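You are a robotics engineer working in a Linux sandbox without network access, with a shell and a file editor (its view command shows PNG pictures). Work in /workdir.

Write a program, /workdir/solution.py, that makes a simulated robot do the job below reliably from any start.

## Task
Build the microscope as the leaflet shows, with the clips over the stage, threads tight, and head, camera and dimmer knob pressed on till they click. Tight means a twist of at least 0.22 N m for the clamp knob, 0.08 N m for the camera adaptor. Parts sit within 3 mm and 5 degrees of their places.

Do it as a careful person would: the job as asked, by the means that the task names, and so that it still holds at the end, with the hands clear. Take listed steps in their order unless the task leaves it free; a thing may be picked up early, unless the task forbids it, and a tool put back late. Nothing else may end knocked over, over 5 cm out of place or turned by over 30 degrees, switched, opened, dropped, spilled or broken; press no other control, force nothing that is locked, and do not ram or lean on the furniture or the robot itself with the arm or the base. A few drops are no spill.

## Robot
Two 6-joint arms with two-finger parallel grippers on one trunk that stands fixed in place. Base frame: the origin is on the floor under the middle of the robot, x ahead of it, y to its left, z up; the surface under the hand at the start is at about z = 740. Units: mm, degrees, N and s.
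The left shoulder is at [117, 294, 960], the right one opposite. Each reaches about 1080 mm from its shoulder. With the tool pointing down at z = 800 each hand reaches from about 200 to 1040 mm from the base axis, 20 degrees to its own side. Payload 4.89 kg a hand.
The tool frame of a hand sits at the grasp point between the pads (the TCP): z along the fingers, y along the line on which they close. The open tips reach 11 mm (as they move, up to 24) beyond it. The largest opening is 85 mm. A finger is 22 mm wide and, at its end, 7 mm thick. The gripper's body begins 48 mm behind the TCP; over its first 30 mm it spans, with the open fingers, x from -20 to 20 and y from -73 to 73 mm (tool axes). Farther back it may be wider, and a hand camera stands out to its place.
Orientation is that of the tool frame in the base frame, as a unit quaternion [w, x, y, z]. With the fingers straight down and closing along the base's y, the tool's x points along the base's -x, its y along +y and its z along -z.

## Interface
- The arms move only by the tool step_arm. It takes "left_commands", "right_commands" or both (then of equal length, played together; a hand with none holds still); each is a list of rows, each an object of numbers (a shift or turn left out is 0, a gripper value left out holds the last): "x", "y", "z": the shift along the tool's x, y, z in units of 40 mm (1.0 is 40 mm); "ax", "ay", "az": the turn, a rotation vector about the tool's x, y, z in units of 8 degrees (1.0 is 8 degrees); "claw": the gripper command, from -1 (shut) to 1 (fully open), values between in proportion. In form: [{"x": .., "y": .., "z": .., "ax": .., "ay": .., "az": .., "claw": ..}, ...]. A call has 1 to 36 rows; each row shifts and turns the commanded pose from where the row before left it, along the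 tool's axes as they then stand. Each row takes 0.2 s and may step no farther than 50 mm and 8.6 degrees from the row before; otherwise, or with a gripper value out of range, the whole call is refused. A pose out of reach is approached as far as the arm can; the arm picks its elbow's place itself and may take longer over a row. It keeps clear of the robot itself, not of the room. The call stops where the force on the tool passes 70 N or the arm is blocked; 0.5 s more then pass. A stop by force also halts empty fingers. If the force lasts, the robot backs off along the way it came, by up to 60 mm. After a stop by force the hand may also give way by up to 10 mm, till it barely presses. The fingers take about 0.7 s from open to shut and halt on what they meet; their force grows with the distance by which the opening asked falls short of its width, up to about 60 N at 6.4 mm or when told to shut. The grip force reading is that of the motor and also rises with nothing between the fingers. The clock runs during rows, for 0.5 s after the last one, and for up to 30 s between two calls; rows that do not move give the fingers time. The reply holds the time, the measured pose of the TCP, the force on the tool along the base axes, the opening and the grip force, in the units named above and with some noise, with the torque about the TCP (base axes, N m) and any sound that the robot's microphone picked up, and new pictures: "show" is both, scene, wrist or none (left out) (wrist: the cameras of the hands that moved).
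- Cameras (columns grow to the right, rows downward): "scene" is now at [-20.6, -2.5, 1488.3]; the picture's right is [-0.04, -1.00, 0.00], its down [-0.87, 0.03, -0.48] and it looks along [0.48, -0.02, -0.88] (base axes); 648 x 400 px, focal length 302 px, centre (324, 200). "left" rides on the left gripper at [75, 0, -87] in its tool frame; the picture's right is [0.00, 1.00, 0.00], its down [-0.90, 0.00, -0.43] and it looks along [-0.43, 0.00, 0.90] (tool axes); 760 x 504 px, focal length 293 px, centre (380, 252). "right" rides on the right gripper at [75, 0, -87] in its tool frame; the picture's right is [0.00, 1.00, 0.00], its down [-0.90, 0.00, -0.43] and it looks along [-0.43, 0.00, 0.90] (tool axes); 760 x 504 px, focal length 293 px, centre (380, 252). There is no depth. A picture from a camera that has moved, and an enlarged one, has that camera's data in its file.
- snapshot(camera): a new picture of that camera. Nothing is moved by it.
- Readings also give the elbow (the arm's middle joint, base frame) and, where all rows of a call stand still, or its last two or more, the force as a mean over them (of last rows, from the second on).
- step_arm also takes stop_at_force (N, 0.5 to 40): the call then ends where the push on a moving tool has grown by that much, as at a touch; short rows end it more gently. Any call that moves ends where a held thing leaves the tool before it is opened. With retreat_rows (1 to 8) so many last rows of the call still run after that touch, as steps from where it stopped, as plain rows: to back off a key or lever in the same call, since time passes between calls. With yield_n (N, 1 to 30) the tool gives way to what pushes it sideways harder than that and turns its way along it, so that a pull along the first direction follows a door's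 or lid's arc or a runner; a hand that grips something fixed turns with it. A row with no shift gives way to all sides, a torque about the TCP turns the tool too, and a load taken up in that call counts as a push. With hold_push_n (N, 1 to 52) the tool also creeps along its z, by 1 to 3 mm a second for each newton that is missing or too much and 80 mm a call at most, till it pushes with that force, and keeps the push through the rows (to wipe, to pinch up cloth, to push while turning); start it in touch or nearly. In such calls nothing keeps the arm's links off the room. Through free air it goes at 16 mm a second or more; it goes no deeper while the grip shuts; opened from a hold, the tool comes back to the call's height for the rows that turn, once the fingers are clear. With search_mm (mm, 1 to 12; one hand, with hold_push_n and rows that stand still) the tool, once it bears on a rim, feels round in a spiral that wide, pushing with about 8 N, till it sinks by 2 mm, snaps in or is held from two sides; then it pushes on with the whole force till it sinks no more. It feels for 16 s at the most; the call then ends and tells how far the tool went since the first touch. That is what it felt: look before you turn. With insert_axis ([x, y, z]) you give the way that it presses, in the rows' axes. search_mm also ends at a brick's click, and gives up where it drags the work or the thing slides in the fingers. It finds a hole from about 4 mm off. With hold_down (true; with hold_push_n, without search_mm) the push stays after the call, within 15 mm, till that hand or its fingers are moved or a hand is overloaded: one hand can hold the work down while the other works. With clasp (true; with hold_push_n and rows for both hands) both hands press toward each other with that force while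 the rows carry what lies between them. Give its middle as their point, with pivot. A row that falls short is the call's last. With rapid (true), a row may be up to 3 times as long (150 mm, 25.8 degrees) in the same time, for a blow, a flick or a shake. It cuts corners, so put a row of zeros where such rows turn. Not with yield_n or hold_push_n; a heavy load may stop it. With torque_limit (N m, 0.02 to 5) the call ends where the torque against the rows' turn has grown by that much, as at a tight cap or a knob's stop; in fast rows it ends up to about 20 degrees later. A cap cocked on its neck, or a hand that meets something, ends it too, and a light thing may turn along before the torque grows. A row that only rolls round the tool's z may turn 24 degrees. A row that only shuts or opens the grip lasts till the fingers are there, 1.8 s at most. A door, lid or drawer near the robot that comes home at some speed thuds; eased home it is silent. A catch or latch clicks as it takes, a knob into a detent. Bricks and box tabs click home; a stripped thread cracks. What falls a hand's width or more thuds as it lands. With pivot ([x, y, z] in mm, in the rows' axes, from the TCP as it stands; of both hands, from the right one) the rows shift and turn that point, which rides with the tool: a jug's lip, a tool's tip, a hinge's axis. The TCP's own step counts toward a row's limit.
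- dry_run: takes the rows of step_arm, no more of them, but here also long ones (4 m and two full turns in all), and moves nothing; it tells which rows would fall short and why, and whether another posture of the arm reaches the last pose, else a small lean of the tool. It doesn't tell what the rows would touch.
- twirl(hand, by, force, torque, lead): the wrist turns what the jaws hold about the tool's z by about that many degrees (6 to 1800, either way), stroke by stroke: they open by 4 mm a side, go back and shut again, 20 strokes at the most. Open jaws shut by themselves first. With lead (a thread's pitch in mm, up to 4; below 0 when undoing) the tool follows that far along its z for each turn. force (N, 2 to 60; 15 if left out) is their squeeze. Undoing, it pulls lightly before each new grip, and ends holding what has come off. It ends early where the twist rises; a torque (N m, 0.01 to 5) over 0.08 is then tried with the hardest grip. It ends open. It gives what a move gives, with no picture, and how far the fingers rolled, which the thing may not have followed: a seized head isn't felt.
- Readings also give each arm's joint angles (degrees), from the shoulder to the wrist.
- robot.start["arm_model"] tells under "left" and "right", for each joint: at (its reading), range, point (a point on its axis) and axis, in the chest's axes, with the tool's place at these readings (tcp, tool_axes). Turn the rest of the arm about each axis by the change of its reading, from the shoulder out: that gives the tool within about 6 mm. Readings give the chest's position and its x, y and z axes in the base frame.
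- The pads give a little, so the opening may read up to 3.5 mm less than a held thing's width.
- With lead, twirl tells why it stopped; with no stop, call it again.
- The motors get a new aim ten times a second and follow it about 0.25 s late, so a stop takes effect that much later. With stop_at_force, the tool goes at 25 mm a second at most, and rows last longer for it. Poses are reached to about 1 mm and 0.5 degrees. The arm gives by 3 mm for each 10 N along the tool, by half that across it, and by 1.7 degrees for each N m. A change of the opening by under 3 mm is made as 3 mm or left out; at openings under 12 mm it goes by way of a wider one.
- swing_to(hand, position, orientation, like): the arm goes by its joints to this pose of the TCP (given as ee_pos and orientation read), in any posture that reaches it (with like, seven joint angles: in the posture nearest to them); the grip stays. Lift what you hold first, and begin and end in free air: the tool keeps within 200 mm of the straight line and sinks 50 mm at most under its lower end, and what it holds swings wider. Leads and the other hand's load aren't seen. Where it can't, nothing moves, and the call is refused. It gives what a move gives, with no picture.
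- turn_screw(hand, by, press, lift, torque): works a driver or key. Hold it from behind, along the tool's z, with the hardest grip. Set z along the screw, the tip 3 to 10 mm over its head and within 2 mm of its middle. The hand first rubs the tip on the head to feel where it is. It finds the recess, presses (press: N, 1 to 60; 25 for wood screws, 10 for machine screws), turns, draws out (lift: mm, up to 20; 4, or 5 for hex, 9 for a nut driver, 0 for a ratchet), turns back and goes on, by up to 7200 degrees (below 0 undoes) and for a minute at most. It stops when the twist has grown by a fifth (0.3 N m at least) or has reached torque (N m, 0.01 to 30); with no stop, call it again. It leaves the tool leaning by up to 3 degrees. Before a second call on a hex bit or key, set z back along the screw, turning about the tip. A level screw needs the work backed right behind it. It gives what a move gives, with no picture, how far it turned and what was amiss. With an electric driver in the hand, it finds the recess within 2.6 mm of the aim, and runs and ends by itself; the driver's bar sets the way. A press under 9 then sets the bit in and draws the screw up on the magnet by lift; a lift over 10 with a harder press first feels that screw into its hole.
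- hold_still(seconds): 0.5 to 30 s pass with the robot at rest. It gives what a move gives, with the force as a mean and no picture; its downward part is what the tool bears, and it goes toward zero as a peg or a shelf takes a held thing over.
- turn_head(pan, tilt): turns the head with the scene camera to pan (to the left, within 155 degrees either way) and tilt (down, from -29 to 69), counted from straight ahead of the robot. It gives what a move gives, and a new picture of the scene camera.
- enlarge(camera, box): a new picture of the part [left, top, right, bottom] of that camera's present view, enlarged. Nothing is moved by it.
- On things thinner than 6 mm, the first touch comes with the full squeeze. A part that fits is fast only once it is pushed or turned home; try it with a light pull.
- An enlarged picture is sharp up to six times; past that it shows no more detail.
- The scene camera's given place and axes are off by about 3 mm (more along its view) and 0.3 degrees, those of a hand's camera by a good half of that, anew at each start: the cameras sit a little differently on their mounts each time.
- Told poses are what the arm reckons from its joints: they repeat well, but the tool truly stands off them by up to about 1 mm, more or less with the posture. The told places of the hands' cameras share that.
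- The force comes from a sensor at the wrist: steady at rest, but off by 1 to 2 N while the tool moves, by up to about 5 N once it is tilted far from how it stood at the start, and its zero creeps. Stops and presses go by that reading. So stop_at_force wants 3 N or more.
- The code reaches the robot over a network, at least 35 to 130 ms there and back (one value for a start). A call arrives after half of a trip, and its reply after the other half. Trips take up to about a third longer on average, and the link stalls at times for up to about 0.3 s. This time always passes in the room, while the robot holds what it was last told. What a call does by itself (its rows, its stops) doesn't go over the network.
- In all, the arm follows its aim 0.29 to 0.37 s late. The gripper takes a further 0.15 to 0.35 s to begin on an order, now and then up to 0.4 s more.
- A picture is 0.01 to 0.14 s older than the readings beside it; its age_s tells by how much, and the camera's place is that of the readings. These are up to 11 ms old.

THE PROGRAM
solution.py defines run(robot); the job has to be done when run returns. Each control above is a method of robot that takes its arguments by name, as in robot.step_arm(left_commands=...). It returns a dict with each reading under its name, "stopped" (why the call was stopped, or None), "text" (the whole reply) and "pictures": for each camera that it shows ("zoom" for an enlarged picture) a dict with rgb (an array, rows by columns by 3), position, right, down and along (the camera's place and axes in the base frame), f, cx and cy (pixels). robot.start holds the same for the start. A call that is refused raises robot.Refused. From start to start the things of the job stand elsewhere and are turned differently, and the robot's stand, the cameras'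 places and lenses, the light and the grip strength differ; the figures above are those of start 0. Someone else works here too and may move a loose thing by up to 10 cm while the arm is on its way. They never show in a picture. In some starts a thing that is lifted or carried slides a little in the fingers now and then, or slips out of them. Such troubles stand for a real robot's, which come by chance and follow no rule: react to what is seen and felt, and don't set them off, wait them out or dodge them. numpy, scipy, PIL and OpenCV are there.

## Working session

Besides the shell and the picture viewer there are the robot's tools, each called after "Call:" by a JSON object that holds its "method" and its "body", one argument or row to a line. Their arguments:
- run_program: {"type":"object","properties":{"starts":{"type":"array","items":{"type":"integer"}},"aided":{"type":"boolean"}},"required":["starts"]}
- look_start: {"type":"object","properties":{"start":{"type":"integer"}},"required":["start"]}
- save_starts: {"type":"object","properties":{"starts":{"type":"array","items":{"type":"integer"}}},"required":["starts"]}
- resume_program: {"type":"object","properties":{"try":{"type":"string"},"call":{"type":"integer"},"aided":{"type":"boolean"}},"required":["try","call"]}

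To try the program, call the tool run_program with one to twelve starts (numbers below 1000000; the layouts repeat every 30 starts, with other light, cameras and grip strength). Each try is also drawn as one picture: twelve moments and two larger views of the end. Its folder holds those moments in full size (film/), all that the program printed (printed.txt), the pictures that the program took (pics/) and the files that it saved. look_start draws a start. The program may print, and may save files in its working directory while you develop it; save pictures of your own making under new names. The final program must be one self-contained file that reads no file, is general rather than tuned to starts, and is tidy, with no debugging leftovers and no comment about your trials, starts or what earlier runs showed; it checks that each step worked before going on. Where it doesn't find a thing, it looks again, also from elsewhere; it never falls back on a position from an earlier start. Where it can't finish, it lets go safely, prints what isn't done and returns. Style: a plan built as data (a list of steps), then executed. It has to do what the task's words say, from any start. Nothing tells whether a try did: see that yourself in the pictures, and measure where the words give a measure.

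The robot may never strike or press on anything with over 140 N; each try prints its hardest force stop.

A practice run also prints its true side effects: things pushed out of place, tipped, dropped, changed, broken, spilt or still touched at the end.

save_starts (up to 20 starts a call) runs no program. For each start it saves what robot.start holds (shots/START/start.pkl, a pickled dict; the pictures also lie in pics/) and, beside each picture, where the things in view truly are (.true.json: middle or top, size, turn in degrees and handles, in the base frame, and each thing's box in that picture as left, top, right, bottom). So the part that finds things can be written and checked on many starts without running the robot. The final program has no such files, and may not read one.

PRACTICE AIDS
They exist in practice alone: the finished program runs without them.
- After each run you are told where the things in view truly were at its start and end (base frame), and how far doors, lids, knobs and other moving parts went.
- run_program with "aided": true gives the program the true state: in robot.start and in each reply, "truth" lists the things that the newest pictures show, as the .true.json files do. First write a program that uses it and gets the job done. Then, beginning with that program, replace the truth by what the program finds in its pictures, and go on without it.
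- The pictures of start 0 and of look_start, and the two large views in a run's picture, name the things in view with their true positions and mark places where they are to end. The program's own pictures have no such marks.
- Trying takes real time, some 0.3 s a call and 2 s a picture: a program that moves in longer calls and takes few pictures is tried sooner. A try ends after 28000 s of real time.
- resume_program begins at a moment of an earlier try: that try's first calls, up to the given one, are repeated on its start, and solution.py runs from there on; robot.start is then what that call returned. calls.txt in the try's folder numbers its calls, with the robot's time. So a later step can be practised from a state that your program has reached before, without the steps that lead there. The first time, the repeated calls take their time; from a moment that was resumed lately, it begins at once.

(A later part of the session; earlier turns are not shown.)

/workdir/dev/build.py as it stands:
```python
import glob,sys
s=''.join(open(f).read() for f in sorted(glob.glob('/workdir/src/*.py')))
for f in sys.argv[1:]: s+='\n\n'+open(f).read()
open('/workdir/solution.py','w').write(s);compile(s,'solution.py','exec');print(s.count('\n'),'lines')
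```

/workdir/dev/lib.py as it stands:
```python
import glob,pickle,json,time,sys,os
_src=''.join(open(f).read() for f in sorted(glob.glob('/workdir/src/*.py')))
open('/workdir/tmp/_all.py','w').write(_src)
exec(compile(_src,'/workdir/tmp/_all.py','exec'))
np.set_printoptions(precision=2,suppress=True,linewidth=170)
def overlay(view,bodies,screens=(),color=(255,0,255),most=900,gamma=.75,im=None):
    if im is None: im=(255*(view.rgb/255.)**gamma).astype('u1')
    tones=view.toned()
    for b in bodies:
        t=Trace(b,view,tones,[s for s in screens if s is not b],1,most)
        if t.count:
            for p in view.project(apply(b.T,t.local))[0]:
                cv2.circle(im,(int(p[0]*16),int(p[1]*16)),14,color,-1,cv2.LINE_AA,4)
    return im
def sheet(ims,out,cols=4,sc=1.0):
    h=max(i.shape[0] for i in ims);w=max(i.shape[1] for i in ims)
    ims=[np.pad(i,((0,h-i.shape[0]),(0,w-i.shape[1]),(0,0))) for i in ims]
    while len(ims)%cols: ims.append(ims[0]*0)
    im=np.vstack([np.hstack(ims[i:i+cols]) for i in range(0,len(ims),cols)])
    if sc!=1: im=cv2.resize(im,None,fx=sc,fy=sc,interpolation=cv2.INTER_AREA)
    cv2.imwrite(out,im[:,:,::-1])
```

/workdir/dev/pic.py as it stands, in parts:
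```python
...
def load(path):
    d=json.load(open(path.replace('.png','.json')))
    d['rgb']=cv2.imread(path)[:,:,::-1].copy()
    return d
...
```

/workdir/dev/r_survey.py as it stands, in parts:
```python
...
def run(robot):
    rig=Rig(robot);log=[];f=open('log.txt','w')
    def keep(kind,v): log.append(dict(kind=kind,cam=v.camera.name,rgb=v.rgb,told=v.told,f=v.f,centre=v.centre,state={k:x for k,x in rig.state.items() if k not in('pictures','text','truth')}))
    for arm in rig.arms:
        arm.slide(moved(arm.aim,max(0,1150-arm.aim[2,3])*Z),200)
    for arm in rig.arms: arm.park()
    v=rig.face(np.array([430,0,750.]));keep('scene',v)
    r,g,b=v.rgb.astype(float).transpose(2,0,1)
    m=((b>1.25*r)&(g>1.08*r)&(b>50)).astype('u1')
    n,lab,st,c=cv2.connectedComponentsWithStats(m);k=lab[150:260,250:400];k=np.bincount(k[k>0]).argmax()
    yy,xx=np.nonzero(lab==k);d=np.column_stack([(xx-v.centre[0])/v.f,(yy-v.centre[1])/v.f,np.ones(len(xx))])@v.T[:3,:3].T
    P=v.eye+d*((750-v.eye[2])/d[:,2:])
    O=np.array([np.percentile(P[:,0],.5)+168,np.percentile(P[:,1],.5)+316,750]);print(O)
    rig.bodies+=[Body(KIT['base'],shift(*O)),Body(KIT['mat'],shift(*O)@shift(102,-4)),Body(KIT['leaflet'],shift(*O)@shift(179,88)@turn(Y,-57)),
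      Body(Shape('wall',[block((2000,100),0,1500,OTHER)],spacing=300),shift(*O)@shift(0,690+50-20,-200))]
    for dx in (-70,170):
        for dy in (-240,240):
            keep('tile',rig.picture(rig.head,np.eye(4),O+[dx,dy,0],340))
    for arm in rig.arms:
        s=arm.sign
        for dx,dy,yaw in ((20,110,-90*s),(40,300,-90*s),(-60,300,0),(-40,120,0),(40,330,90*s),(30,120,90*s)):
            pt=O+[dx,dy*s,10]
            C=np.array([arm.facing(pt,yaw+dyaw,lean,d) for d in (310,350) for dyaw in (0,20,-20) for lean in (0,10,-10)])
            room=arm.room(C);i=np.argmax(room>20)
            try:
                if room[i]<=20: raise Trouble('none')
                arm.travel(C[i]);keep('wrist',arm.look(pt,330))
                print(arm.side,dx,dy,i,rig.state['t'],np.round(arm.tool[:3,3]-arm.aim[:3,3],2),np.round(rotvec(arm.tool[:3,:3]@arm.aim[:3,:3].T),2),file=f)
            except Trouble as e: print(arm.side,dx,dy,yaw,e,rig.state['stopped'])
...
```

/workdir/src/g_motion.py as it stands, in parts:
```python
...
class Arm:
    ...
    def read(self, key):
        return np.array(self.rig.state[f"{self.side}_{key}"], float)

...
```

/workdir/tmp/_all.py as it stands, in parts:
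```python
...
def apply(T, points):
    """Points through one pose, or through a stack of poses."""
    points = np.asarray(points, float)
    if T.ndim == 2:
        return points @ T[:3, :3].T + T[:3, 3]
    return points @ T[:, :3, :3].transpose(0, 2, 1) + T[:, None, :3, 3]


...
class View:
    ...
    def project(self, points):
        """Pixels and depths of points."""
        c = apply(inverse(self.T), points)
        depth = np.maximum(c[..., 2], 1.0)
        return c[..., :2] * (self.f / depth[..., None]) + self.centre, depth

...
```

Call:
{"method": "run_program", "body": {
  "starts": [0,2],
  "aided": true
}}

```text
start 0: the program ran to its end; ended at 49 s after 35 calls; force stops 0; side effects: none; picture: runs/007_start0/film.png
truly, at the start (base frame, mm): stage plate middle [235.0, 138.0, 756.0], turned -40.0 degrees; stage clip middle [275.0, 337.0, 752.0], turned -12.0 degrees; stage clip middle [433.0, 148.0, 756.0], turned -145.0 degrees; long spacer middle [256.0, 37.0, 770.0], turned 83.0 degrees; short spacer middle [363.0, 282.0, 758.0], turned 93.0 degrees; ring light middle [467.0, 230.0, 764.0], turned -90.0 degrees; focus arm middle [468.0, 303.0, 768.0], turned -90.0 degrees; column washer middle [215.0, 233.0, 752.0], turned -160.0 degrees; zoom body middle [335.0, 184.0, 787.0], turned -157.0 degrees; eye tube middle [253.0, -288.0, 769.0], turned 129.0 degrees; eyepiece middle [355.0, -93.0, 768.0], turned 174.0 degrees; eye cup middle [434.0, -231.0, 759.0], turned 93.0 degrees; eye tube middle [595.0, -197.0, 769.0], turned -166.0 degrees; eyepiece middle [285.0, -202.0, 768.0], turned -143.0 degrees; eye cup middle [535.0, -272.0, 759.0], turned 157.0 degrees; dimmer knob middle [600.0, -149.0, 757.0], turned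 22.0 degrees
truly, at the end (base frame, mm): stage plate middle [235.0, 138.0, 756.0], turned -40.0 degrees; stage clip middle [275.0, 337.0, 752.0], turned -12.0 degrees; stage clip middle [433.0, 148.0, 756.0], turned -145.0 degrees; long spacer middle [256.0, 37.0, 770.0], turned 83.0 degrees; short spacer middle [363.0, 282.0, 758.0], turned 93.0 degrees; ring light middle [467.0, 230.0, 764.0], turned -90.0 degrees; focus arm middle [468.0, 303.0, 768.0], turned -90.0 degrees; column washer middle [215.0, 233.0, 752.0], turned -160.0 degrees; zoom body middle [335.0, 184.0, 787.0], turned -157.0 degrees; eye tube middle [253.0, -288.0, 769.0], turned 129.0 degrees; eyepiece middle [355.0, -93.0, 768.0], turned 174.0 degrees; eye cup middle [434.0, -231.0, 759.0], turned 93.0 degrees; eye tube middle [595.0, -197.0, 769.0], turned -166.0 degrees; eyepiece middle [285.0, -202.0, 768.0], turned -143.0 degrees; eye cup middle [535.0, -272.0, 759.0], turned 157.0 degrees; dimmer knob middle [600.0, -149.0, 757.0], turned 22.0 degrees
[275.23665092  23.82168693 750.        ]

start 2: the program ran to its end; ended at 48 s after 35 calls; force stops 0; side effects: none; picture: runs/007_start2/film.png
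truly, at the start (base frame, mm): stage plate middle [282.0, -191.0, 756.0], turned -53.0 degrees; stage clip middle [354.0, 196.0, 756.0], turned 83.0 degrees; stage clip middle [289.0, -92.0, 756.0], turned 27.0 degrees; long spacer middle [410.0, 50.0, 770.0], turned -90.0 degrees; short spacer middle [371.0, 100.0, 758.0], turned 176.0 degrees; ring light middle [516.0, 130.0, 764.0], turned -90.0 degrees; focus arm middle [528.0, 242.0, 768.0], turned -69.0 degrees; column washer middle [292.0, 60.0, 754.0], turned 60.0 degrees; zoom body middle [395.0, -224.0, 787.0], turned 0.0 degrees; eye tube middle [621.0, -333.0, 769.0], turned -92.0 degrees; eyepiece middle [464.0, -218.0, 768.0], turned -107.0 degrees; eye cup middle [287.0, -388.0, 759.0], turned 38.0 degrees; eye tube middle [460.0, -286.0, 769.0], turned -35.0 degrees; eyepiece middle [325.0, -283.0, 768.0], turned -112.0 degrees; eye cup middle [477.0, -379.0, 759.0], turned -9.0 degrees; dimmer knob middle [300.0, -44.0, 757.0], turned 52.0 degrees
truly, at the end (base frame, mm): stage plate middle [282.0, -191.0, 756.0], turned -53.0 degrees; stage clip middle [354.0, 196.0, 756.0], turned 83.0 degrees; stage clip middle [289.0, -92.0, 756.0], turned 27.0 degrees; long spacer middle [410.0, 50.0, 770.0], turned -90.0 degrees; short spacer middle [371.0, 100.0, 758.0], turned 176.0 degrees; ring light middle [516.0, 130.0, 764.0], turned -90.0 degrees; focus arm middle [528.0, 242.0, 768.0], turned -69.0 degrees; column washer middle [292.0, 60.0, 754.0], turned 60.0 degrees; zoom body middle [395.0, -224.0, 787.0], turned 0.0 degrees; eye tube middle [621.0, -333.0, 769.0], turned -92.0 degrees; eyepiece middle [464.0, -218.0, 768.0], turned -107.0 degrees; eye cup middle [287.0, -388.0, 759.0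], turned 38.0 degrees; eye tube middle [460.0, -286.0, 769.0], turned -35.0 degrees; eyepiece middle [325.0, -283.0, 768.0], turned -112.0 degrees; eye cup middle [477.0, -379.0, 759.0], turned -9.0 degrees; dimmer knob middle [300.0, -44.0, 757.0], turned 52.0 degrees
[440.60385252 -74.66837185 750.        ]
```

```bash
cd /workdir; cat runs/007_start2/log.txt; cat > dev/t.py <<'E'
exec(open('/workdir/dev/lib.py').read())
O,log=pickle.load(open('runs/007_start2/log.pkl','rb'))
sheet([l['rgb'] for l in log[:17]][1:],'tmp/a.png',4,.62)
E
python dev/t.py
```

```text
left 20 110 0 12.1 [-0.38 -0.43 -0.52] [0.16 0.   0.  ]
left 40 300 0 14.1 [-0.08 -0.43 -0.42] [-0.16  0.    0.16]
left -60 300 0 17.5 [-0.6  -0.01 -0.41] [ 0.11 -0.11 -0.11]
left -40 120 0 19.5 [-0.6  -0.61 -0.72] [ 0.11 -0.11 -0.11]
left 40 330 0 22.8 [-0.43 -0.03 -0.32] [-0.24 -0.08 -0.16]
left 30 120 0 25.0 [-0.83 -0.23 -0.12] [ 0.   -0.16 -0.32]
right 20 110 0 31.8 [-0.27 -0.16 -0.67] [-0.    0.16 -0.  ]
right 40 300 0 33.7 [-0.67 -0.46 -0.47] [ 0.24  0.08 -0.16]
right -60 300 0 37.1 [-0.13  0.04  0.03] [ 0.23 -0.23 -0.23]
right -40 120 0 39.1 [-0.23  0.34  0.13] [-0.11 -0.11 -0.11]
right 40 330 0 42.5 [-0.13 -0.31 -0.57] [-0.    0.16 -0.16]
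right 30 120 0 44.7 [-0.43 -0.11 -0.67] [-0.16  0.16 -0.  ]
```

View /workdir/tmp/a.png

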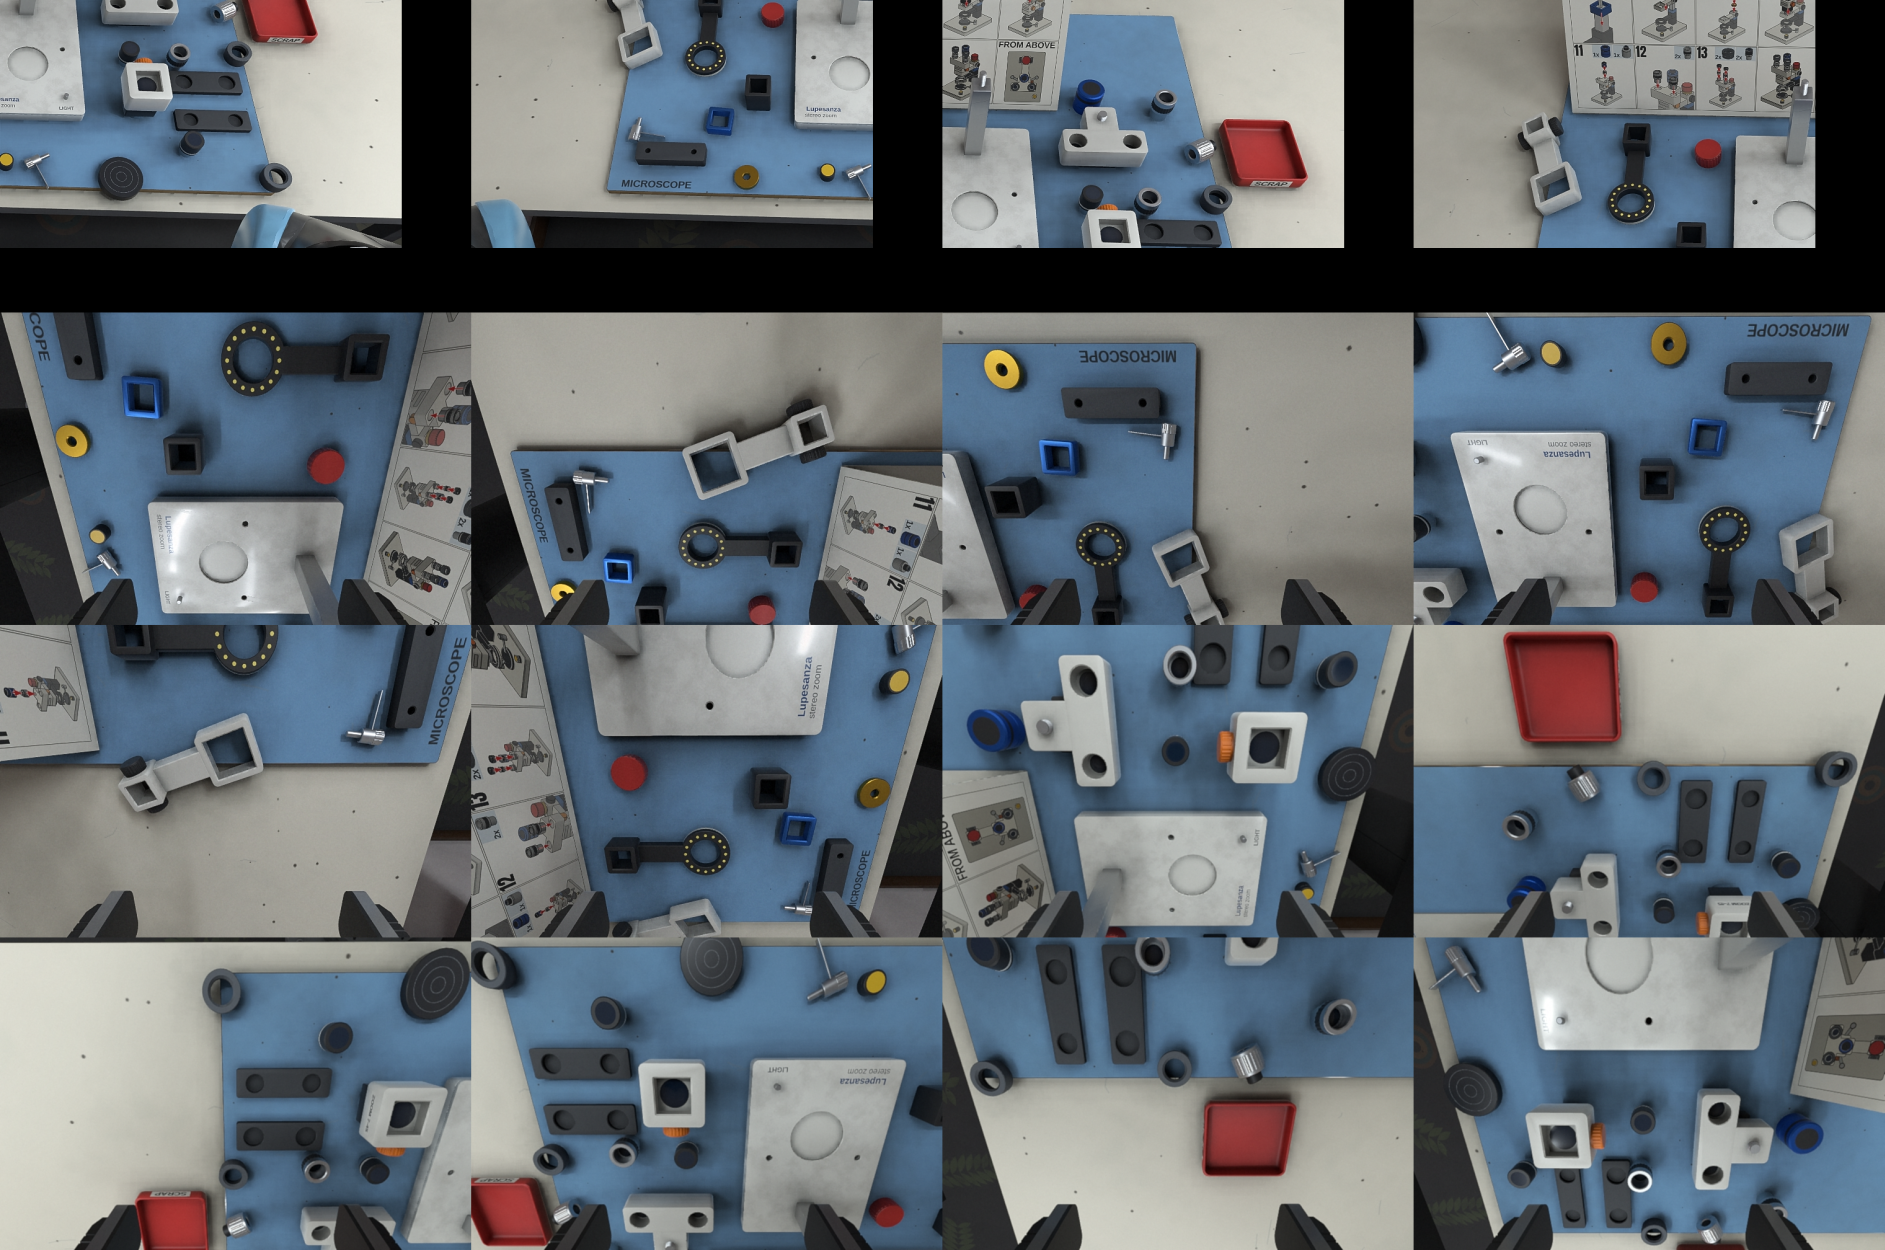

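```bash
cd /workdir; python - <<'E'
p='dev/r_survey.py';s=open(p).read()
s=s.replace("""    n,lab,st,c=""","""    for b_ in v.screens:
        p,d=v.project(apply(b_.T,b_.shape.corners))
        if (d>5).sum()>3: cv2.fillConvexPoly(m,cv2.convexHull(p[d>5].astype('i4')),0)
    n,lab,st,c=""")
s=s.replace("(30,120,90*s)):","(30,120,90*s))+(((190,230,0),) if s<0 else ()):")
open(p,'w').write(s)
E
python dev/build.py dev/r_survey.py
```

```text
1056 lines
```

Call:
{"method": "run_program", "body": {
  "starts": [0,3,5,6,7,8,10,13,14,16,17,19],
  "aided": true
}}

```text
start 0: the program ran to its end; ended at 52 s after 37 calls; force stops 0; side effects: none; picture: runs/008_start0/film.png
truly, at the start (base frame, mm): stage plate middle [235.0, 138.0, 756.0], turned -40.0 degrees; stage clip middle [275.0, 337.0, 752.0], turned -12.0 degrees; stage clip middle [433.0, 148.0, 756.0], turned -145.0 degrees; long spacer middle [256.0, 37.0, 770.0], turned 83.0 degrees; short spacer middle [363.0, 282.0, 758.0], turned 93.0 degrees; ring light middle [467.0, 230.0, 764.0], turned -90.0 degrees; focus arm middle [468.0, 303.0, 768.0], turned -90.0 degrees; column washer middle [215.0, 233.0, 752.0], turned -160.0 degrees; zoom body middle [335.0, 184.0, 787.0], turned -157.0 degrees; eye tube middle [253.0, -288.0, 769.0], turned 129.0 degrees; eyepiece middle [355.0, -93.0, 768.0], turned 174.0 degrees; eye cup middle [434.0, -231.0, 759.0], turned 93.0 degrees; eye tube middle [595.0, -197.0, 769.0], turned -166.0 degrees; eyepiece middle [285.0, -202.0, 768.0], turned -143.0 degrees; eye cup middle [535.0, -272.0, 759.0], turned 157.0 degrees; dimmer knob middle [600.0, -149.0, 757.0], turned 22.0 degrees
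truly, at the end (base frame, mm): stage plate middle [235.0, 138.0, 756.0], turned -40.0 degrees; stage clip middle [275.0, 337.0, 752.0], turned -12.0 degrees; stage clip middle [433.0, 148.0, 756.0], turned -145.0 degrees; long spacer middle [256.0, 37.0, 770.0], turned 83.0 degrees; short spacer middle [363.0, 282.0, 758.0], turned 93.0 degrees; ring light middle [467.0, 230.0, 764.0], turned -90.0 degrees; focus arm middle [468.0, 303.0, 768.0], turned -90.0 degrees; column washer middle [215.0, 233.0, 752.0], turned -160.0 degrees; zoom body middle [335.0, 184.0, 787.0], turned -157.0 degrees; eye tube middle [253.0, -288.0, 769.0], turned 129.0 degrees; eyepiece middle [355.0, -93.0, 768.0], turned 174.0 degrees; eye cup middle [434.0, -231.0, 759.0], turned 93.0 degrees; eye tube middle [595.0, -197.0, 769.0], turned -166.0 degrees; eyepiece middle [285.0, -202.0, 768.0], turned -143.0 degrees; eye cup middle [535.0, -272.0, 759.0], turned 157.0 degrees; dimmer knob middle [600.0, -149.0, 757.0], turned 22.0 degrees
[385.96121722  23.6274516  750.        ]

start 3: the program ran to its end; ended at 51 s after 37 calls; force stops 0; side effects: none; picture: runs/008_start3/film.png
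truly, at the start (base frame, mm): stage plate middle [379.0, 60.0, 756.0], turned 166.0 degrees; stage clip middle [380.0, 264.0, 746.0], turned 40.0 degrees; stage clip middle [498.0, 191.0, 756.0], turned -179.0 degrees; long spacer middle [389.0, -19.0, 770.0], turned -119.0 degrees; short spacer middle [628.0, 41.0, 758.0], turned -72.0 degrees; ring light middle [616.0, 130.0, 764.0], turned -90.0 degrees; focus arm middle [630.0, 244.0, 768.0], turned 47.0 degrees; column washer middle [506.0, 98.0, 754.0], turned -143.0 degrees; zoom body middle [403.0, -112.0, 787.0], turned 61.0 degrees; eye tube middle [725.0, -315.0, 769.0], turned 6.0 degrees; eyepiece middle [625.0, -327.0, 768.0], turned 9.0 degrees; eye cup middle [362.0, -355.0, 756.0], turned 161.0 degrees; eye tube middle [394.0, -280.0, 769.0], turned 160.0 degrees; eyepiece middle [460.0, -437.0, 753.0], turned 15.0 degrees; eye cup middle [486.0, -216.0, 759.0], turned 149.0 degrees; dimmer knob middle [556.0, -255.0, 757.0], turned 98.0 degrees
truly, at the end (base frame, mm): stage plate middle [379.0, 60.0, 756.0], turned 166.0 degrees; stage clip middle [380.0, 264.0, 746.0], turned 40.0 degrees; stage clip middle [498.0, 191.0, 756.0], turned -179.0 degrees; long spacer middle [389.0, -19.0, 770.0], turned -119.0 degrees; short spacer middle [628.0, 41.0, 758.0], turned -72.0 degrees; ring light middle [616.0, 130.0, 764.0], turned -90.0 degrees; focus arm middle [630.0, 244.0, 768.0], turned 47.0 degrees; column washer middle [506.0, 98.0, 754.0], turned -143.0 degrees; zoom body middle [403.0, -112.0, 787.0], turned 61.0 degrees; eye tube middle [725.0, -315.0, 769.0], turned 6.0 degrees; eyepiece middle [625.0, -327.0, 768.0], turned 9.0 degrees; eye cup middle [362.0, -355.0, 756.0],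 turned 161.0 degrees; eye tube middle [394.0, -280.0, 769.0], turned 160.0 degrees; eyepiece middle [460.0, -437.0, 753.0], turned 15.0 degrees; eye cup middle [486.0, -216.0, 759.0], turned 149.0 degrees; dimmer knob middle [556.0, -255.0, 757.0], turned 98.0 degrees
[538.20854189 -73.58612744 750.        ]

start 5: the program ran to its end; ended at 52 s after 37 calls; force stops 0; side effects: none; picture: runs/008_start5/film.png
truly, at the start (base frame, mm): stage plate middle [333.0, -52.0, 756.0], turned 136.0 degrees; stage clip middle [318.0, 137.0, 752.0], turned 23.0 degrees; stage clip middle [540.0, 118.0, 756.0], turned 111.0 degrees; long spacer middle [439.0, 173.0, 770.0], turned -10.0 degrees; short spacer middle [450.0, 282.0, 758.0], turned 84.0 degrees; ring light middle [566.0, 180.0, 764.0], turned -90.0 degrees; focus arm middle [567.0, 253.0, 768.0], turned -90.0 degrees; column washer middle [469.0, 85.0, 754.0], turned 6.0 degrees; zoom body middle [445.0, -171.0, 787.0], turned -90.0 degrees; eye tube middle [388.0, -197.0, 769.0], turned 164.0 degrees; eyepiece middle [420.0, -245.0, 770.0], turned -90.0 degrees; eye cup middle [319.0, -347.0, 754.0], turned 32.0 degrees; eye tube middle [540.0, -223.0, 769.0], turned 61.0 degrees; eyepiece middle [508.0, -151.0, 768.0], turned 140.0 degrees; eye cup middle [313.0, -166.0, 756.0], turned 82.0 degrees; dimmer knob middle [465.0, -358.0, 750.0], turned -1.0 degrees
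truly, at the end (base frame, mm): stage plate middle [333.0, -52.0, 756.0], turned 136.0 degrees; stage clip middle [318.0, 137.0, 752.0], turned 23.0 degrees; stage clip middle [540.0, 118.0, 756.0], turned 111.0 degrees; long spacer middle [439.0, 173.0, 770.0], turned -10.0 degrees; short spacer middle [450.0, 282.0, 758.0], turned 84.0 degrees; ring light middle [566.0, 180.0, 764.0], turned -90.0 degrees; focus arm middle [567.0, 253.0, 768.0], turned -90.0 degrees; column washer middle [469.0, 85.0, 754.0], turned 6.0 degrees; zoom body middle [445.0, -171.0, 787.0], turned -90.0 degrees; eye tube middle [388.0, -197.0, 769.0], turned 164.0 degrees; eyepiece middle [420.0, -245.0, 770.0], turned -90.0 degrees; eye cup middle [319.0, -347.0, 754.0], turned 32.0 degrees; eye tube middle [540.0, -223.0, 769.0], turned 61.0 degrees; eyepiece middle [508.0, -151.0, 768.0], turned 140.0 degrees; eye cup middle [313.0, -166.0, 756.0], turned 82.0 degrees; dimmer knob middle [465.0, -358.0, 750.0], turned -1.0 degrees
[490.27233885 -25.21901574 750.        ]

start 6: the program ran to its end; ended at 52 s after 37 calls; force stops 0; side effects: none; picture: runs/008_start6/film.png
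truly, at the start (base frame, mm): stage plate middle [418.0, 5.0, 756.0], turned 80.0 degrees; stage clip middle [388.0, 238.0, 755.0], turned -116.0 degrees; stage clip middle [503.0, 240.0, 754.0], turned -72.0 degrees; long spacer middle [469.0, 193.0, 770.0], turned -92.0 degrees; short spacer middle [403.0, -79.0, 758.0], turned 4.0 degrees; ring light middle [616.0, 130.0, 764.0], turned -90.0 degrees; focus arm middle [617.0, 203.0, 768.0], turned -90.0 degrees; column washer middle [542.0, 41.0, 754.0], turned -29.0 degrees; zoom body middle [485.0, -207.0, 787.0], turned -67.0 degrees; eye tube middle [667.0, -351.0, 769.0], turned -133.0 degrees; eyepiece middle [403.0, -278.0, 768.0], turned -20.0 degrees; eye cup middle [361.0, -217.0, 755.0], turned -98.0 degrees; eye tube middle [731.0, -299.0, 769.0], turned 98.0 degrees; eyepiece middle [572.0, -181.0, 768.0], turned -4.0 degrees; eye cup middle [364.0, -380.0, 755.0], turned -37.0 degrees; dimmer knob middle [359.0, -161.0, 752.0], turned 110.0 degrees
truly, at the end (base frame, mm): stage plate middle [418.0, 5.0, 756.0], turned 80.0 degrees; stage clip middle [388.0, 238.0, 755.0], turned -116.0 degrees; stage clip middle [503.0, 240.0, 754.0], turned -72.0 degrees; long spacer middle [469.0, 193.0, 770.0], turned -92.0 degrees; short spacer middle [403.0, -79.0, 758.0], turned 4.0 degrees; ring light middle [616.0, 130.0, 764.0], turned -90.0 degrees; focus arm middle [617.0, 203.0, 768.0], turned -90.0 degrees; column washer middle [542.0, 41.0, 754.0], turned -29.0 degrees; zoom body middle [485.0, -207.0, 787.0], turned -67.0 degrees; eye tube middle [667.0, -351.0, 769.0], turned -133.0 degrees; eyepiece middle [403.0, -278.0, 768.0], turned -20.0 degrees; eye cup middle [361.0, -217.0, 755.0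], turned -98.0 degrees; eye tube middle [731.0, -299.0, 769.0], turned 98.0 degrees; eyepiece middle [572.0, -181.0, 768.0], turned -4.0 degrees; eye cup middle [364.0, -380.0, 755.0], turned -37.0 degrees; dimmer knob middle [359.0, -161.0, 752.0], turned 110.0 degrees
[537.11217649 -72.22130133 750.        ]

start 7: the program ran to its end; ended at 54 s after 37 calls; force stops 0; side effects: none; picture: runs/008_start7/film.png
truly, at the start (base frame, mm): stage plate middle [380.0, 110.0, 756.0], turned -90.0 degrees; stage clip middle [421.0, 243.0, 756.0], turned -21.0 degrees; stage clip middle [437.0, 204.0, 756.0], turned 6.0 degrees; long spacer middle [462.0, 143.0, 770.0], turned -95.0 degrees; short spacer middle [314.0, 132.0, 756.0], turned -173.0 degrees; ring light middle [566.0, 180.0, 764.0], turned -90.0 degrees; focus arm middle [551.0, 266.0, 768.0], turned 78.0 degrees; column washer middle [610.0, 100.0, 754.0], turned -90.0 degrees; zoom body middle [445.0, -171.0, 787.0], turned -90.0 degrees; eye tube middle [546.0, -302.0, 769.0], turned -82.0 degrees; eyepiece middle [420.0, -245.0, 770.0], turned -90.0 degrees; eye cup middle [360.0, -210.0, 759.0], turned -90.0 degrees; eye tube middle [520.0, -208.0, 769.0], turned 143.0 degrees; eyepiece middle [390.0, -385.0, 753.0], turned 13.0 degrees; eye cup middle [360.0, -280.0, 759.0], turned -90.0 degrees; dimmer knob middle [340.0, -132.0, 757.0], turned 117.0 degrees
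truly, at the end (base frame, mm): stage plate middle [380.0, 110.0, 756.0], turned -90.0 degrees; stage clip middle [421.0, 243.0, 756.0], turned -21.0 degrees; stage clip middle [437.0, 204.0, 756.0], turned 6.0 degrees; long spacer middle [462.0, 143.0, 770.0], turned -95.0 degrees; short spacer middle [314.0, 132.0, 756.0], turned -173.0 degrees; ring light middle [566.0, 180.0, 764.0], turned -90.0 degrees; focus arm middle [551.0, 266.0, 768.0], turned 78.0 degrees; column washer middle [610.0, 100.0, 754.0], turned -90.0 degrees; zoom body middle [445.0, -171.0, 787.0], turned -90.0 degrees; eye tube middle [546.0, -302.0, 769.0], turned -82.0 degrees; eyepiece middle [420.0, -245.0, 770.0], turned -90.0 degrees; eye cup middle [360.0, -210.0, 759.0], turned -90.0 degrees; eye tube middle [520.0, -208.0, 769.0], turned 143.0 degrees; eyepiece middle [390.0, -385.0, 753.0], turned 13.0 degrees; eye cup middle [360.0, -280.0, 759.0], turned -90.0 degrees; dimmer knob middle [340.0, -132.0, 757.0], turned 117.0 degrees
[478.73783093 -18.13810423 750.        ]

start 8: the program ran to its end; ended at 52 s after 37 calls; force stops 0; side effects: none; picture: runs/008_start8/film.png
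truly, at the start (base frame, mm): stage plate middle [240.0, 263.0, 756.0], turned -74.0 degrees; stage clip middle [247.0, 196.0, 756.0], turned 88.0 degrees; stage clip middle [238.0, 335.0, 756.0], turned -125.0 degrees; long spacer middle [332.0, 367.0, 770.0], turned 64.0 degrees; short spacer middle [331.0, 260.0, 758.0], turned -101.0 degrees; ring light middle [466.0, 330.0, 764.0], turned -90.0 degrees; focus arm middle [468.0, 459.0, 766.0], turned 156.0 degrees; column washer middle [510.0, 250.0, 754.0], turned -90.0 degrees; zoom body middle [315.0, -24.0, 787.0], turned 35.0 degrees; eye tube middle [233.0, 71.0, 769.0], turned 54.0 degrees; eyepiece middle [241.0, -77.0, 768.0], turned 12.0 degrees; eye cup middle [214.0, -4.0, 757.0], turned -57.0 degrees; eye tube middle [237.0, -130.0, 769.0], turned 11.0 degrees; eyepiece middle [403.0, -39.0, 768.0], turned -134.0 degrees; eye cup middle [237.0, -184.0, 759.0], turned -1.0 degrees; dimmer knob middle [446.0, -7.0, 757.0], turned 176.0 degrees
truly, at the end (base frame, mm): stage plate middle [240.0, 263.0, 756.0], turned -74.0 degrees; stage clip middle [247.0, 196.0, 756.0], turned 88.0 degrees; stage clip middle [238.0, 335.0, 756.0], turned -125.0 degrees; long spacer middle [332.0, 367.0, 770.0], turned 64.0 degrees; short spacer middle [331.0, 260.0, 758.0], turned -101.0 degrees; ring light middle [466.0, 330.0, 764.0], turned -90.0 degrees; focus arm middle [468.0, 459.0, 766.0], turned 156.0 degrees; column washer middle [510.0, 250.0, 754.0], turned -90.0 degrees; zoom body middle [315.0, -24.0, 787.0], turned 35.0 degrees; eye tube middle [233.0, 71.0, 769.0], turned 54.0 degrees; eyepiece middle [241.0, -77.0, 768.0], turned 12.0 degrees; eye cup middle [214.0, -4.0, 757.0], turned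 -57.0 degrees; eye tube middle [237.0, -130.0, 769.0], turned 11.0 degrees; eyepiece middle [403.0, -39.0, 768.0], turned -134.0 degrees; eye cup middle [237.0, -184.0, 759.0], turned -1.0 degrees; dimmer knob middle [446.0, -7.0, 757.0], turned 176.0 degrees
[390.99263507 121.99839383 750.        ]

start 10: the program ran to its end; ended at 51 s after 37 calls; force stops 0; side effects: none; picture: runs/008_start10/film.png
truly, at the start (base frame, mm): stage plate middle [262.0, 171.0, 756.0], turned 161.0 degrees; stage clip middle [549.0, 355.0, 756.0], turned -74.0 degrees; stage clip middle [310.0, 282.0, 756.0], turned 3.0 degrees; long spacer middle [360.0, 200.0, 770.0], turned -90.0 degrees; short spacer middle [435.0, 200.0, 758.0], turned -90.0 degrees; ring light middle [407.0, 275.0, 764.0], turned -77.0 degrees; focus arm middle [434.0, 388.0, 768.0], turned -115.0 degrees; column washer middle [520.0, 210.0, 754.0], turned 16.0 degrees; zoom body middle [341.0, -56.0, 787.0], turned -50.0 degrees; eye tube middle [442.0, -68.0, 769.0], turned 15.0 degrees; eyepiece middle [259.0, 17.0, 768.0], turned -134.0 degrees; eye cup middle [284.0, -136.0, 759.0], turned 106.0 degrees; eye tube middle [408.0, -272.0, 754.0], turned 172.0 degrees; eyepiece middle [591.0, -84.0, 768.0], turned -55.0 degrees; eye cup middle [232.0, -195.0, 759.0], turned -132.0 degrees; dimmer knob middle [200.0, -117.0, 750.0], turned -96.0 degrees
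truly, at the end (base frame, mm): stage plate middle [262.0, 171.0, 756.0], turned 161.0 degrees; stage clip middle [549.0, 355.0, 756.0], turned -74.0 degrees; stage clip middle [310.0, 282.0, 756.0], turned 3.0 degrees; long spacer middle [360.0, 200.0, 770.0], turned -90.0 degrees; short spacer middle [435.0, 200.0, 758.0], turned -90.0 degrees; ring light middle [407.0, 275.0, 764.0], turned -77.0 degrees; focus arm middle [434.0, 388.0, 768.0], turned -115.0 degrees; column washer middle [520.0, 210.0, 754.0], turned 16.0 degrees; zoom body middle [341.0, -56.0, 787.0], turned -50.0 degrees; eye tube middle [442.0, -68.0, 769.0], turned 15.0 degrees; eyepiece middle [259.0, 17.0, 768.0], turned -134.0 degrees; eye cup middle [284.0, -136.0, 759.0], turned 106.0 degrees; eye tube middle [408.0, -272.0, 754.0], turned 172.0 degrees; eyepiece middle [591.0, -84.0, 768.0], turned -55.0 degrees; eye cup middle [232.0, -195.0, 759.0], turned -132.0 degrees; dimmer knob middle [200.0, -117.0, 750.0], turned -96.0 degrees
[388.15446085  80.76446247 750.        ]

start 13: the program ran to its end; ended at 51 s after 37 calls; force stops 0; side effects: none; picture: runs/008_start13/film.png
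truly, at the start (base frame, mm): stage plate middle [380.0, 160.0, 756.0], turned -90.0 degrees; stage clip middle [381.0, 343.0, 753.0], turned -95.0 degrees; stage clip middle [465.0, 262.0, 756.0], turned -10.0 degrees; long spacer middle [460.0, 150.0, 770.0], turned -90.0 degrees; short spacer middle [535.0, 150.0, 758.0], turned -90.0 degrees; ring light middle [566.0, 230.0, 764.0], turned -90.0 degrees; focus arm middle [567.0, 303.0, 768.0], turned -90.0 degrees; column washer middle [461.0, 203.0, 754.0], turned 167.0 degrees; zoom body middle [445.0, -121.0, 787.0], turned -90.0 degrees; eye tube middle [367.0, -89.0, 769.0], turned -113.0 degrees; eyepiece middle [720.0, -134.0, 768.0], turned -76.0 degrees; eye cup middle [577.0, -232.0, 759.0], turned -121.0 degrees; eye tube middle [480.0, -255.0, 771.0], turned -90.0 degrees; eyepiece middle [638.0, -269.0, 768.0], turned -36.0 degrees; eye cup middle [360.0, -230.0, 759.0], turned -90.0 degrees; dimmer knob middle [310.0, -243.0, 752.0], turned -155.0 degrees
truly, at the end (base frame, mm): stage plate middle [380.0, 160.0, 756.0], turned -90.0 degrees; stage clip middle [381.0, 343.0, 753.0], turned -95.0 degrees; stage clip middle [465.0, 262.0, 756.0], turned -10.0 degrees; long spacer middle [460.0, 150.0, 770.0], turned -90.0 degrees; short spacer middle [535.0, 150.0, 758.0], turned -90.0 degrees; ring light middle [566.0, 230.0, 764.0], turned -90.0 degrees; focus arm middle [567.0, 303.0, 768.0], turned -90.0 degrees; column washer middle [461.0, 203.0, 754.0], turned 167.0 degrees; zoom body middle [445.0, -121.0, 787.0], turned -90.0 degrees; eye tube middle [367.0, -89.0, 769.0], turned -113.0 degrees; eyepiece middle [720.0, -134.0, 768.0], turned -76.0 degrees; eye cup middle [577.0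, -232.0, 759.0], turned -121.0 degrees; eye tube middle [480.0, -255.0, 771.0], turned -90.0 degrees; eyepiece middle [638.0, -269.0, 768.0], turned -36.0 degrees; eye cup middle [360.0, -230.0, 759.0], turned -90.0 degrees; dimmer knob middle [310.0, -243.0, 752.0], turned -155.0 degrees
[486.92656658  25.74879653 750.        ]

start 14: the program ran to its end; ended at 52 s after 37 calls; force stops 0; side effects: none; picture: runs/008_start14/film.png
truly, at the start (base frame, mm): stage plate middle [444.0, 172.0, 756.0], turned -117.0 degrees; stage clip middle [384.0, 272.0, 756.0], turned -79.0 degrees; stage clip middle [454.0, 242.0, 756.0], turned -75.0 degrees; long spacer middle [372.0, 23.0, 770.0], turned 19.0 degrees; short spacer middle [525.0, 149.0, 758.0], turned -162.0 degrees; ring light middle [642.0, 342.0, 764.0], turned -167.0 degrees; focus arm middle [504.0, 326.0, 768.0], turned -65.0 degrees; column washer middle [625.0, 154.0, 754.0], turned 154.0 degrees; zoom body middle [495.0, -120.0, 787.0], turned -90.0 degrees; eye tube middle [416.0, -90.0, 769.0], turned 143.0 degrees; eyepiece middle [718.0, -256.0, 768.0], turned -167.0 degrees; eye cup middle [558.0, -288.0, 759.0], turned 160.0 degrees; eye tube middle [410.0, -323.0, 754.0], turned 17.0 degrees; eyepiece middle [498.0, -284.0, 768.0], turned -111.0 degrees; eye cup middle [363.0, -217.0, 756.0], turned 154.0 degrees; dimmer knob middle [563.0, -127.0, 757.0], turned 59.0 degrees
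truly, at the end (base frame, mm): stage plate middle [444.0, 172.0, 756.0], turned -117.0 degrees; stage clip middle [384.0, 272.0, 756.0], turned -79.0 degrees; stage clip middle [454.0, 242.0, 756.0], turned -75.0 degrees; long spacer middle [372.0, 23.0, 770.0], turned 19.0 degrees; short spacer middle [525.0, 149.0, 758.0], turned -162.0 degrees; ring light middle [642.0, 342.0, 764.0], turned -167.0 degrees; focus arm middle [504.0, 326.0, 768.0], turned -65.0 degrees; column washer middle [625.0, 154.0, 754.0], turned 154.0 degrees; zoom body middle [495.0, -120.0, 787.0], turned -90.0 degrees; eye tube middle [416.0, -90.0, 769.0], turned 143.0 degrees; eyepiece middle [718.0, -256.0, 768.0], turned -167.0 degrees; eye cup middle [558.0, -288.0, 759.0], turned 160.0 degrees; eye tube middle [410.0, -323.0, 754.0], turned 17.0 degrees; eyepiece middle [498.0, -284.0, 768.0], turned -111.0 degrees; eye cup middle [363.0, -217.0, 756.0], turned 154.0 degrees; dimmer knob middle [563.0, -127.0, 757.0], turned 59.0 degrees
[537.42789814  33.58036135 750.        ]

start 16: the program ran to its end; ended at 52 s after 37 calls; force stops 0; side effects: none; picture: runs/008_start16/film.png
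truly, at the start (base frame, mm): stage plate middle [331.0, 134.0, 756.0], turned -30.0 degrees; stage clip middle [356.0, 223.0, 756.0], turned -117.0 degrees; stage clip middle [240.0, 321.0, 746.0], turned -70.0 degrees; long spacer middle [527.0, 109.0, 770.0], turned 56.0 degrees; short spacer middle [446.0, 89.0, 758.0], turned 100.0 degrees; ring light middle [466.0, 180.0, 764.0], turned -90.0 degrees; focus arm middle [467.0, 253.0, 768.0], turned -90.0 degrees; column washer middle [273.0, -4.0, 754.0], turned 45.0 degrees; zoom body middle [345.0, -171.0, 787.0], turned -90.0 degrees; eye tube middle [436.0, -214.0, 769.0], turned 145.0 degrees; eyepiece middle [523.0, -322.0, 768.0], turned -2.0 degrees; eye cup middle [223.0, -264.0, 759.0], turned -165.0 degrees; eye tube middle [433.0, -155.0, 769.0], turned 45.0 degrees; eyepiece middle [211.0, -33.0, 758.0], turned 95.0 degrees; eye cup middle [246.0, -332.0, 759.0], turned 24.0 degrees; dimmer knob middle [209.0, 8.0, 752.0], turned -104.0 degrees
truly, at the end (base frame, mm): stage plate middle [331.0, 134.0, 756.0], turned -30.0 degrees; stage clip middle [356.0, 223.0, 756.0], turned -117.0 degrees; stage clip middle [240.0, 321.0, 746.0], turned -70.0 degrees; long spacer middle [527.0, 109.0, 770.0], turned 56.0 degrees; short spacer middle [446.0, 89.0, 758.0], turned 100.0 degrees; ring light middle [466.0, 180.0, 764.0], turned -90.0 degrees; focus arm middle [467.0, 253.0, 768.0], turned -90.0 degrees; column washer middle [273.0, -4.0, 754.0], turned 45.0 degrees; zoom body middle [345.0, -171.0, 787.0], turned -90.0 degrees; eye tube middle [436.0, -214.0, 769.0], turned 145.0 degrees; eyepiece middle [523.0, -322.0, 768.0], turned -2.0 degrees; eye cup middle [223.0, -264.0, 759.0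], turned -165.0 degrees; eye tube middle [433.0, -155.0, 769.0], turned 45.0 degrees; eyepiece middle [211.0, -33.0, 758.0], turned 95.0 degrees; eye cup middle [246.0, -332.0, 759.0], turned 24.0 degrees; dimmer knob middle [209.0, 8.0, 752.0], turned -104.0 degrees
[390.04701492 -51.38029625 750.        ]

start 17: the program ran to its end; ended at 54 s after 37 calls; force stops 0; side effects: none; picture: runs/008_start17/film.png
truly, at the start (base frame, mm): stage plate middle [380.0, 160.0, 756.0], turned -90.0 degrees; stage clip middle [373.0, 395.0, 746.0], turned -89.0 degrees; stage clip middle [326.0, 179.0, 753.0], turned -29.0 degrees; long spacer middle [460.0, -86.0, 770.0], turned 108.0 degrees; short spacer middle [499.0, 160.0, 758.0], turned -15.0 degrees; ring light middle [566.0, 230.0, 764.0], turned -90.0 degrees; focus arm middle [567.0, 303.0, 768.0], turned -90.0 degrees; column washer middle [446.0, 322.0, 754.0], turned 123.0 degrees; zoom body middle [700.0, -190.0, 787.0], turned -61.0 degrees; eye tube middle [331.0, 39.0, 769.0], turned 74.0 degrees; eyepiece middle [452.0, -163.0, 768.0], turned 123.0 degrees; eye cup middle [311.0, -150.0, 756.0], turned -78.0 degrees; eye tube middle [700.0, -270.0, 769.0], turned 26.0 degrees; eyepiece middle [516.0, -148.0, 768.0], turned -24.0 degrees; eye cup middle [314.0, -90.0, 757.0], turned -79.0 degrees; dimmer knob middle [585.0, 152.0, 757.0], turned -92.0 degrees
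truly, at the end (base frame, mm): stage plate middle [380.0, 160.0, 756.0], turned -90.0 degrees; stage clip middle [373.0, 395.0, 746.0], turned -89.0 degrees; stage clip middle [326.0, 179.0, 753.0], turned -29.0 degrees; long spacer middle [460.0, -86.0, 770.0], turned 108.0 degrees; short spacer middle [499.0, 160.0, 758.0], turned -15.0 degrees; ring light middle [566.0, 230.0, 764.0], turned -90.0 degrees; focus arm middle [567.0, 303.0, 768.0], turned -90.0 degrees; column washer middle [446.0, 322.0, 754.0], turned 123.0 degrees; zoom body middle [700.0, -190.0, 787.0], turned -61.0 degrees; eye tube middle [331.0, 39.0, 769.0], turned 74.0 degrees; eyepiece middle [452.0, -163.0, 768.0], turned 123.0 degrees; eye cup middle [311.0, -150.0, 756.0], turned -78.0 degrees; eye tube middle [700.0, -270.0, 769.0], turned 26.0 degrees; eyepiece middle [516.0, -148.0, 768.0], turned -24.0 degrees; eye cup middle [314.0, -90.0, 757.0], turned -79.0 degrees; dimmer knob middle [585.0, 152.0, 757.0], turned -92.0 degrees
[490.86874274  25.58963425 750.        ]

start 19: the program ran to its end; ended at 51 s after 37 calls; force stops 0; side effects: none; picture: runs/008_start19/film.png
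truly, at the start (base frame, mm): stage plate middle [358.0, 174.0, 756.0], turned 64.0 degrees; stage clip middle [308.0, 328.0, 756.0], turned -167.0 degrees; stage clip middle [280.0, 59.0, 753.0], turned -43.0 degrees; long spacer middle [403.0, 308.0, 770.0], turned 95.0 degrees; short spacer middle [283.0, 250.0, 758.0], turned -31.0 degrees; ring light middle [490.0, 162.0, 764.0], turned -90.0 degrees; focus arm middle [528.0, 323.0, 768.0], turned 81.0 degrees; column washer middle [401.0, 254.0, 754.0], turned -161.0 degrees; zoom body middle [395.0, -121.0, 787.0], turned -90.0 degrees; eye tube middle [470.0, -149.0, 769.0], turned -19.0 degrees; eyepiece middle [296.0, -266.0, 768.0], turned -71.0 degrees; eye cup middle [263.0, -216.0, 756.0], turned -92.0 degrees; eye tube middle [636.0, -270.0, 769.0], turned -152.0 degrees; eyepiece middle [397.0, -374.0, 753.0], turned -47.0 degrees; eye cup middle [476.0, -93.0, 759.0], turned 62.0 degrees; dimmer knob middle [336.0, -102.0, 757.0], turned -132.0 degrees
truly, at the end (base frame, mm): stage plate middle [358.0, 174.0, 756.0], turned 64.0 degrees; stage clip middle [308.0, 328.0, 756.0], turned -167.0 degrees; stage clip middle [280.0, 59.0, 753.0], turned -43.0 degrees; long spacer middle [403.0, 308.0, 770.0], turned 95.0 degrees; short spacer middle [283.0, 250.0, 758.0], turned -31.0 degrees; ring light middle [490.0, 162.0, 764.0], turned -90.0 degrees; focus arm middle [528.0, 323.0, 768.0], turned 81.0 degrees; column washer middle [401.0, 254.0, 754.0], turned -161.0 degrees; zoom body middle [395.0, -121.0, 787.0], turned -90.0 degrees; eye tube middle [470.0, -149.0, 769.0], turned -19.0 degrees; eyepiece middle [296.0, -266.0, 768.0], turned -71.0 degrees; eye cup middle [263.0, -216.0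, 756.0], turned -92.0 degrees; eye tube middle [636.0, -270.0, 769.0], turned -152.0 degrees; eyepiece middle [397.0, -374.0, 753.0], turned -47.0 degrees; eye cup middle [476.0, -93.0, 759.0], turned 62.0 degrees; dimmer knob middle [336.0, -102.0, 757.0], turned -132.0 degrees
[435.34818487  27.60909324 750.        ]
```

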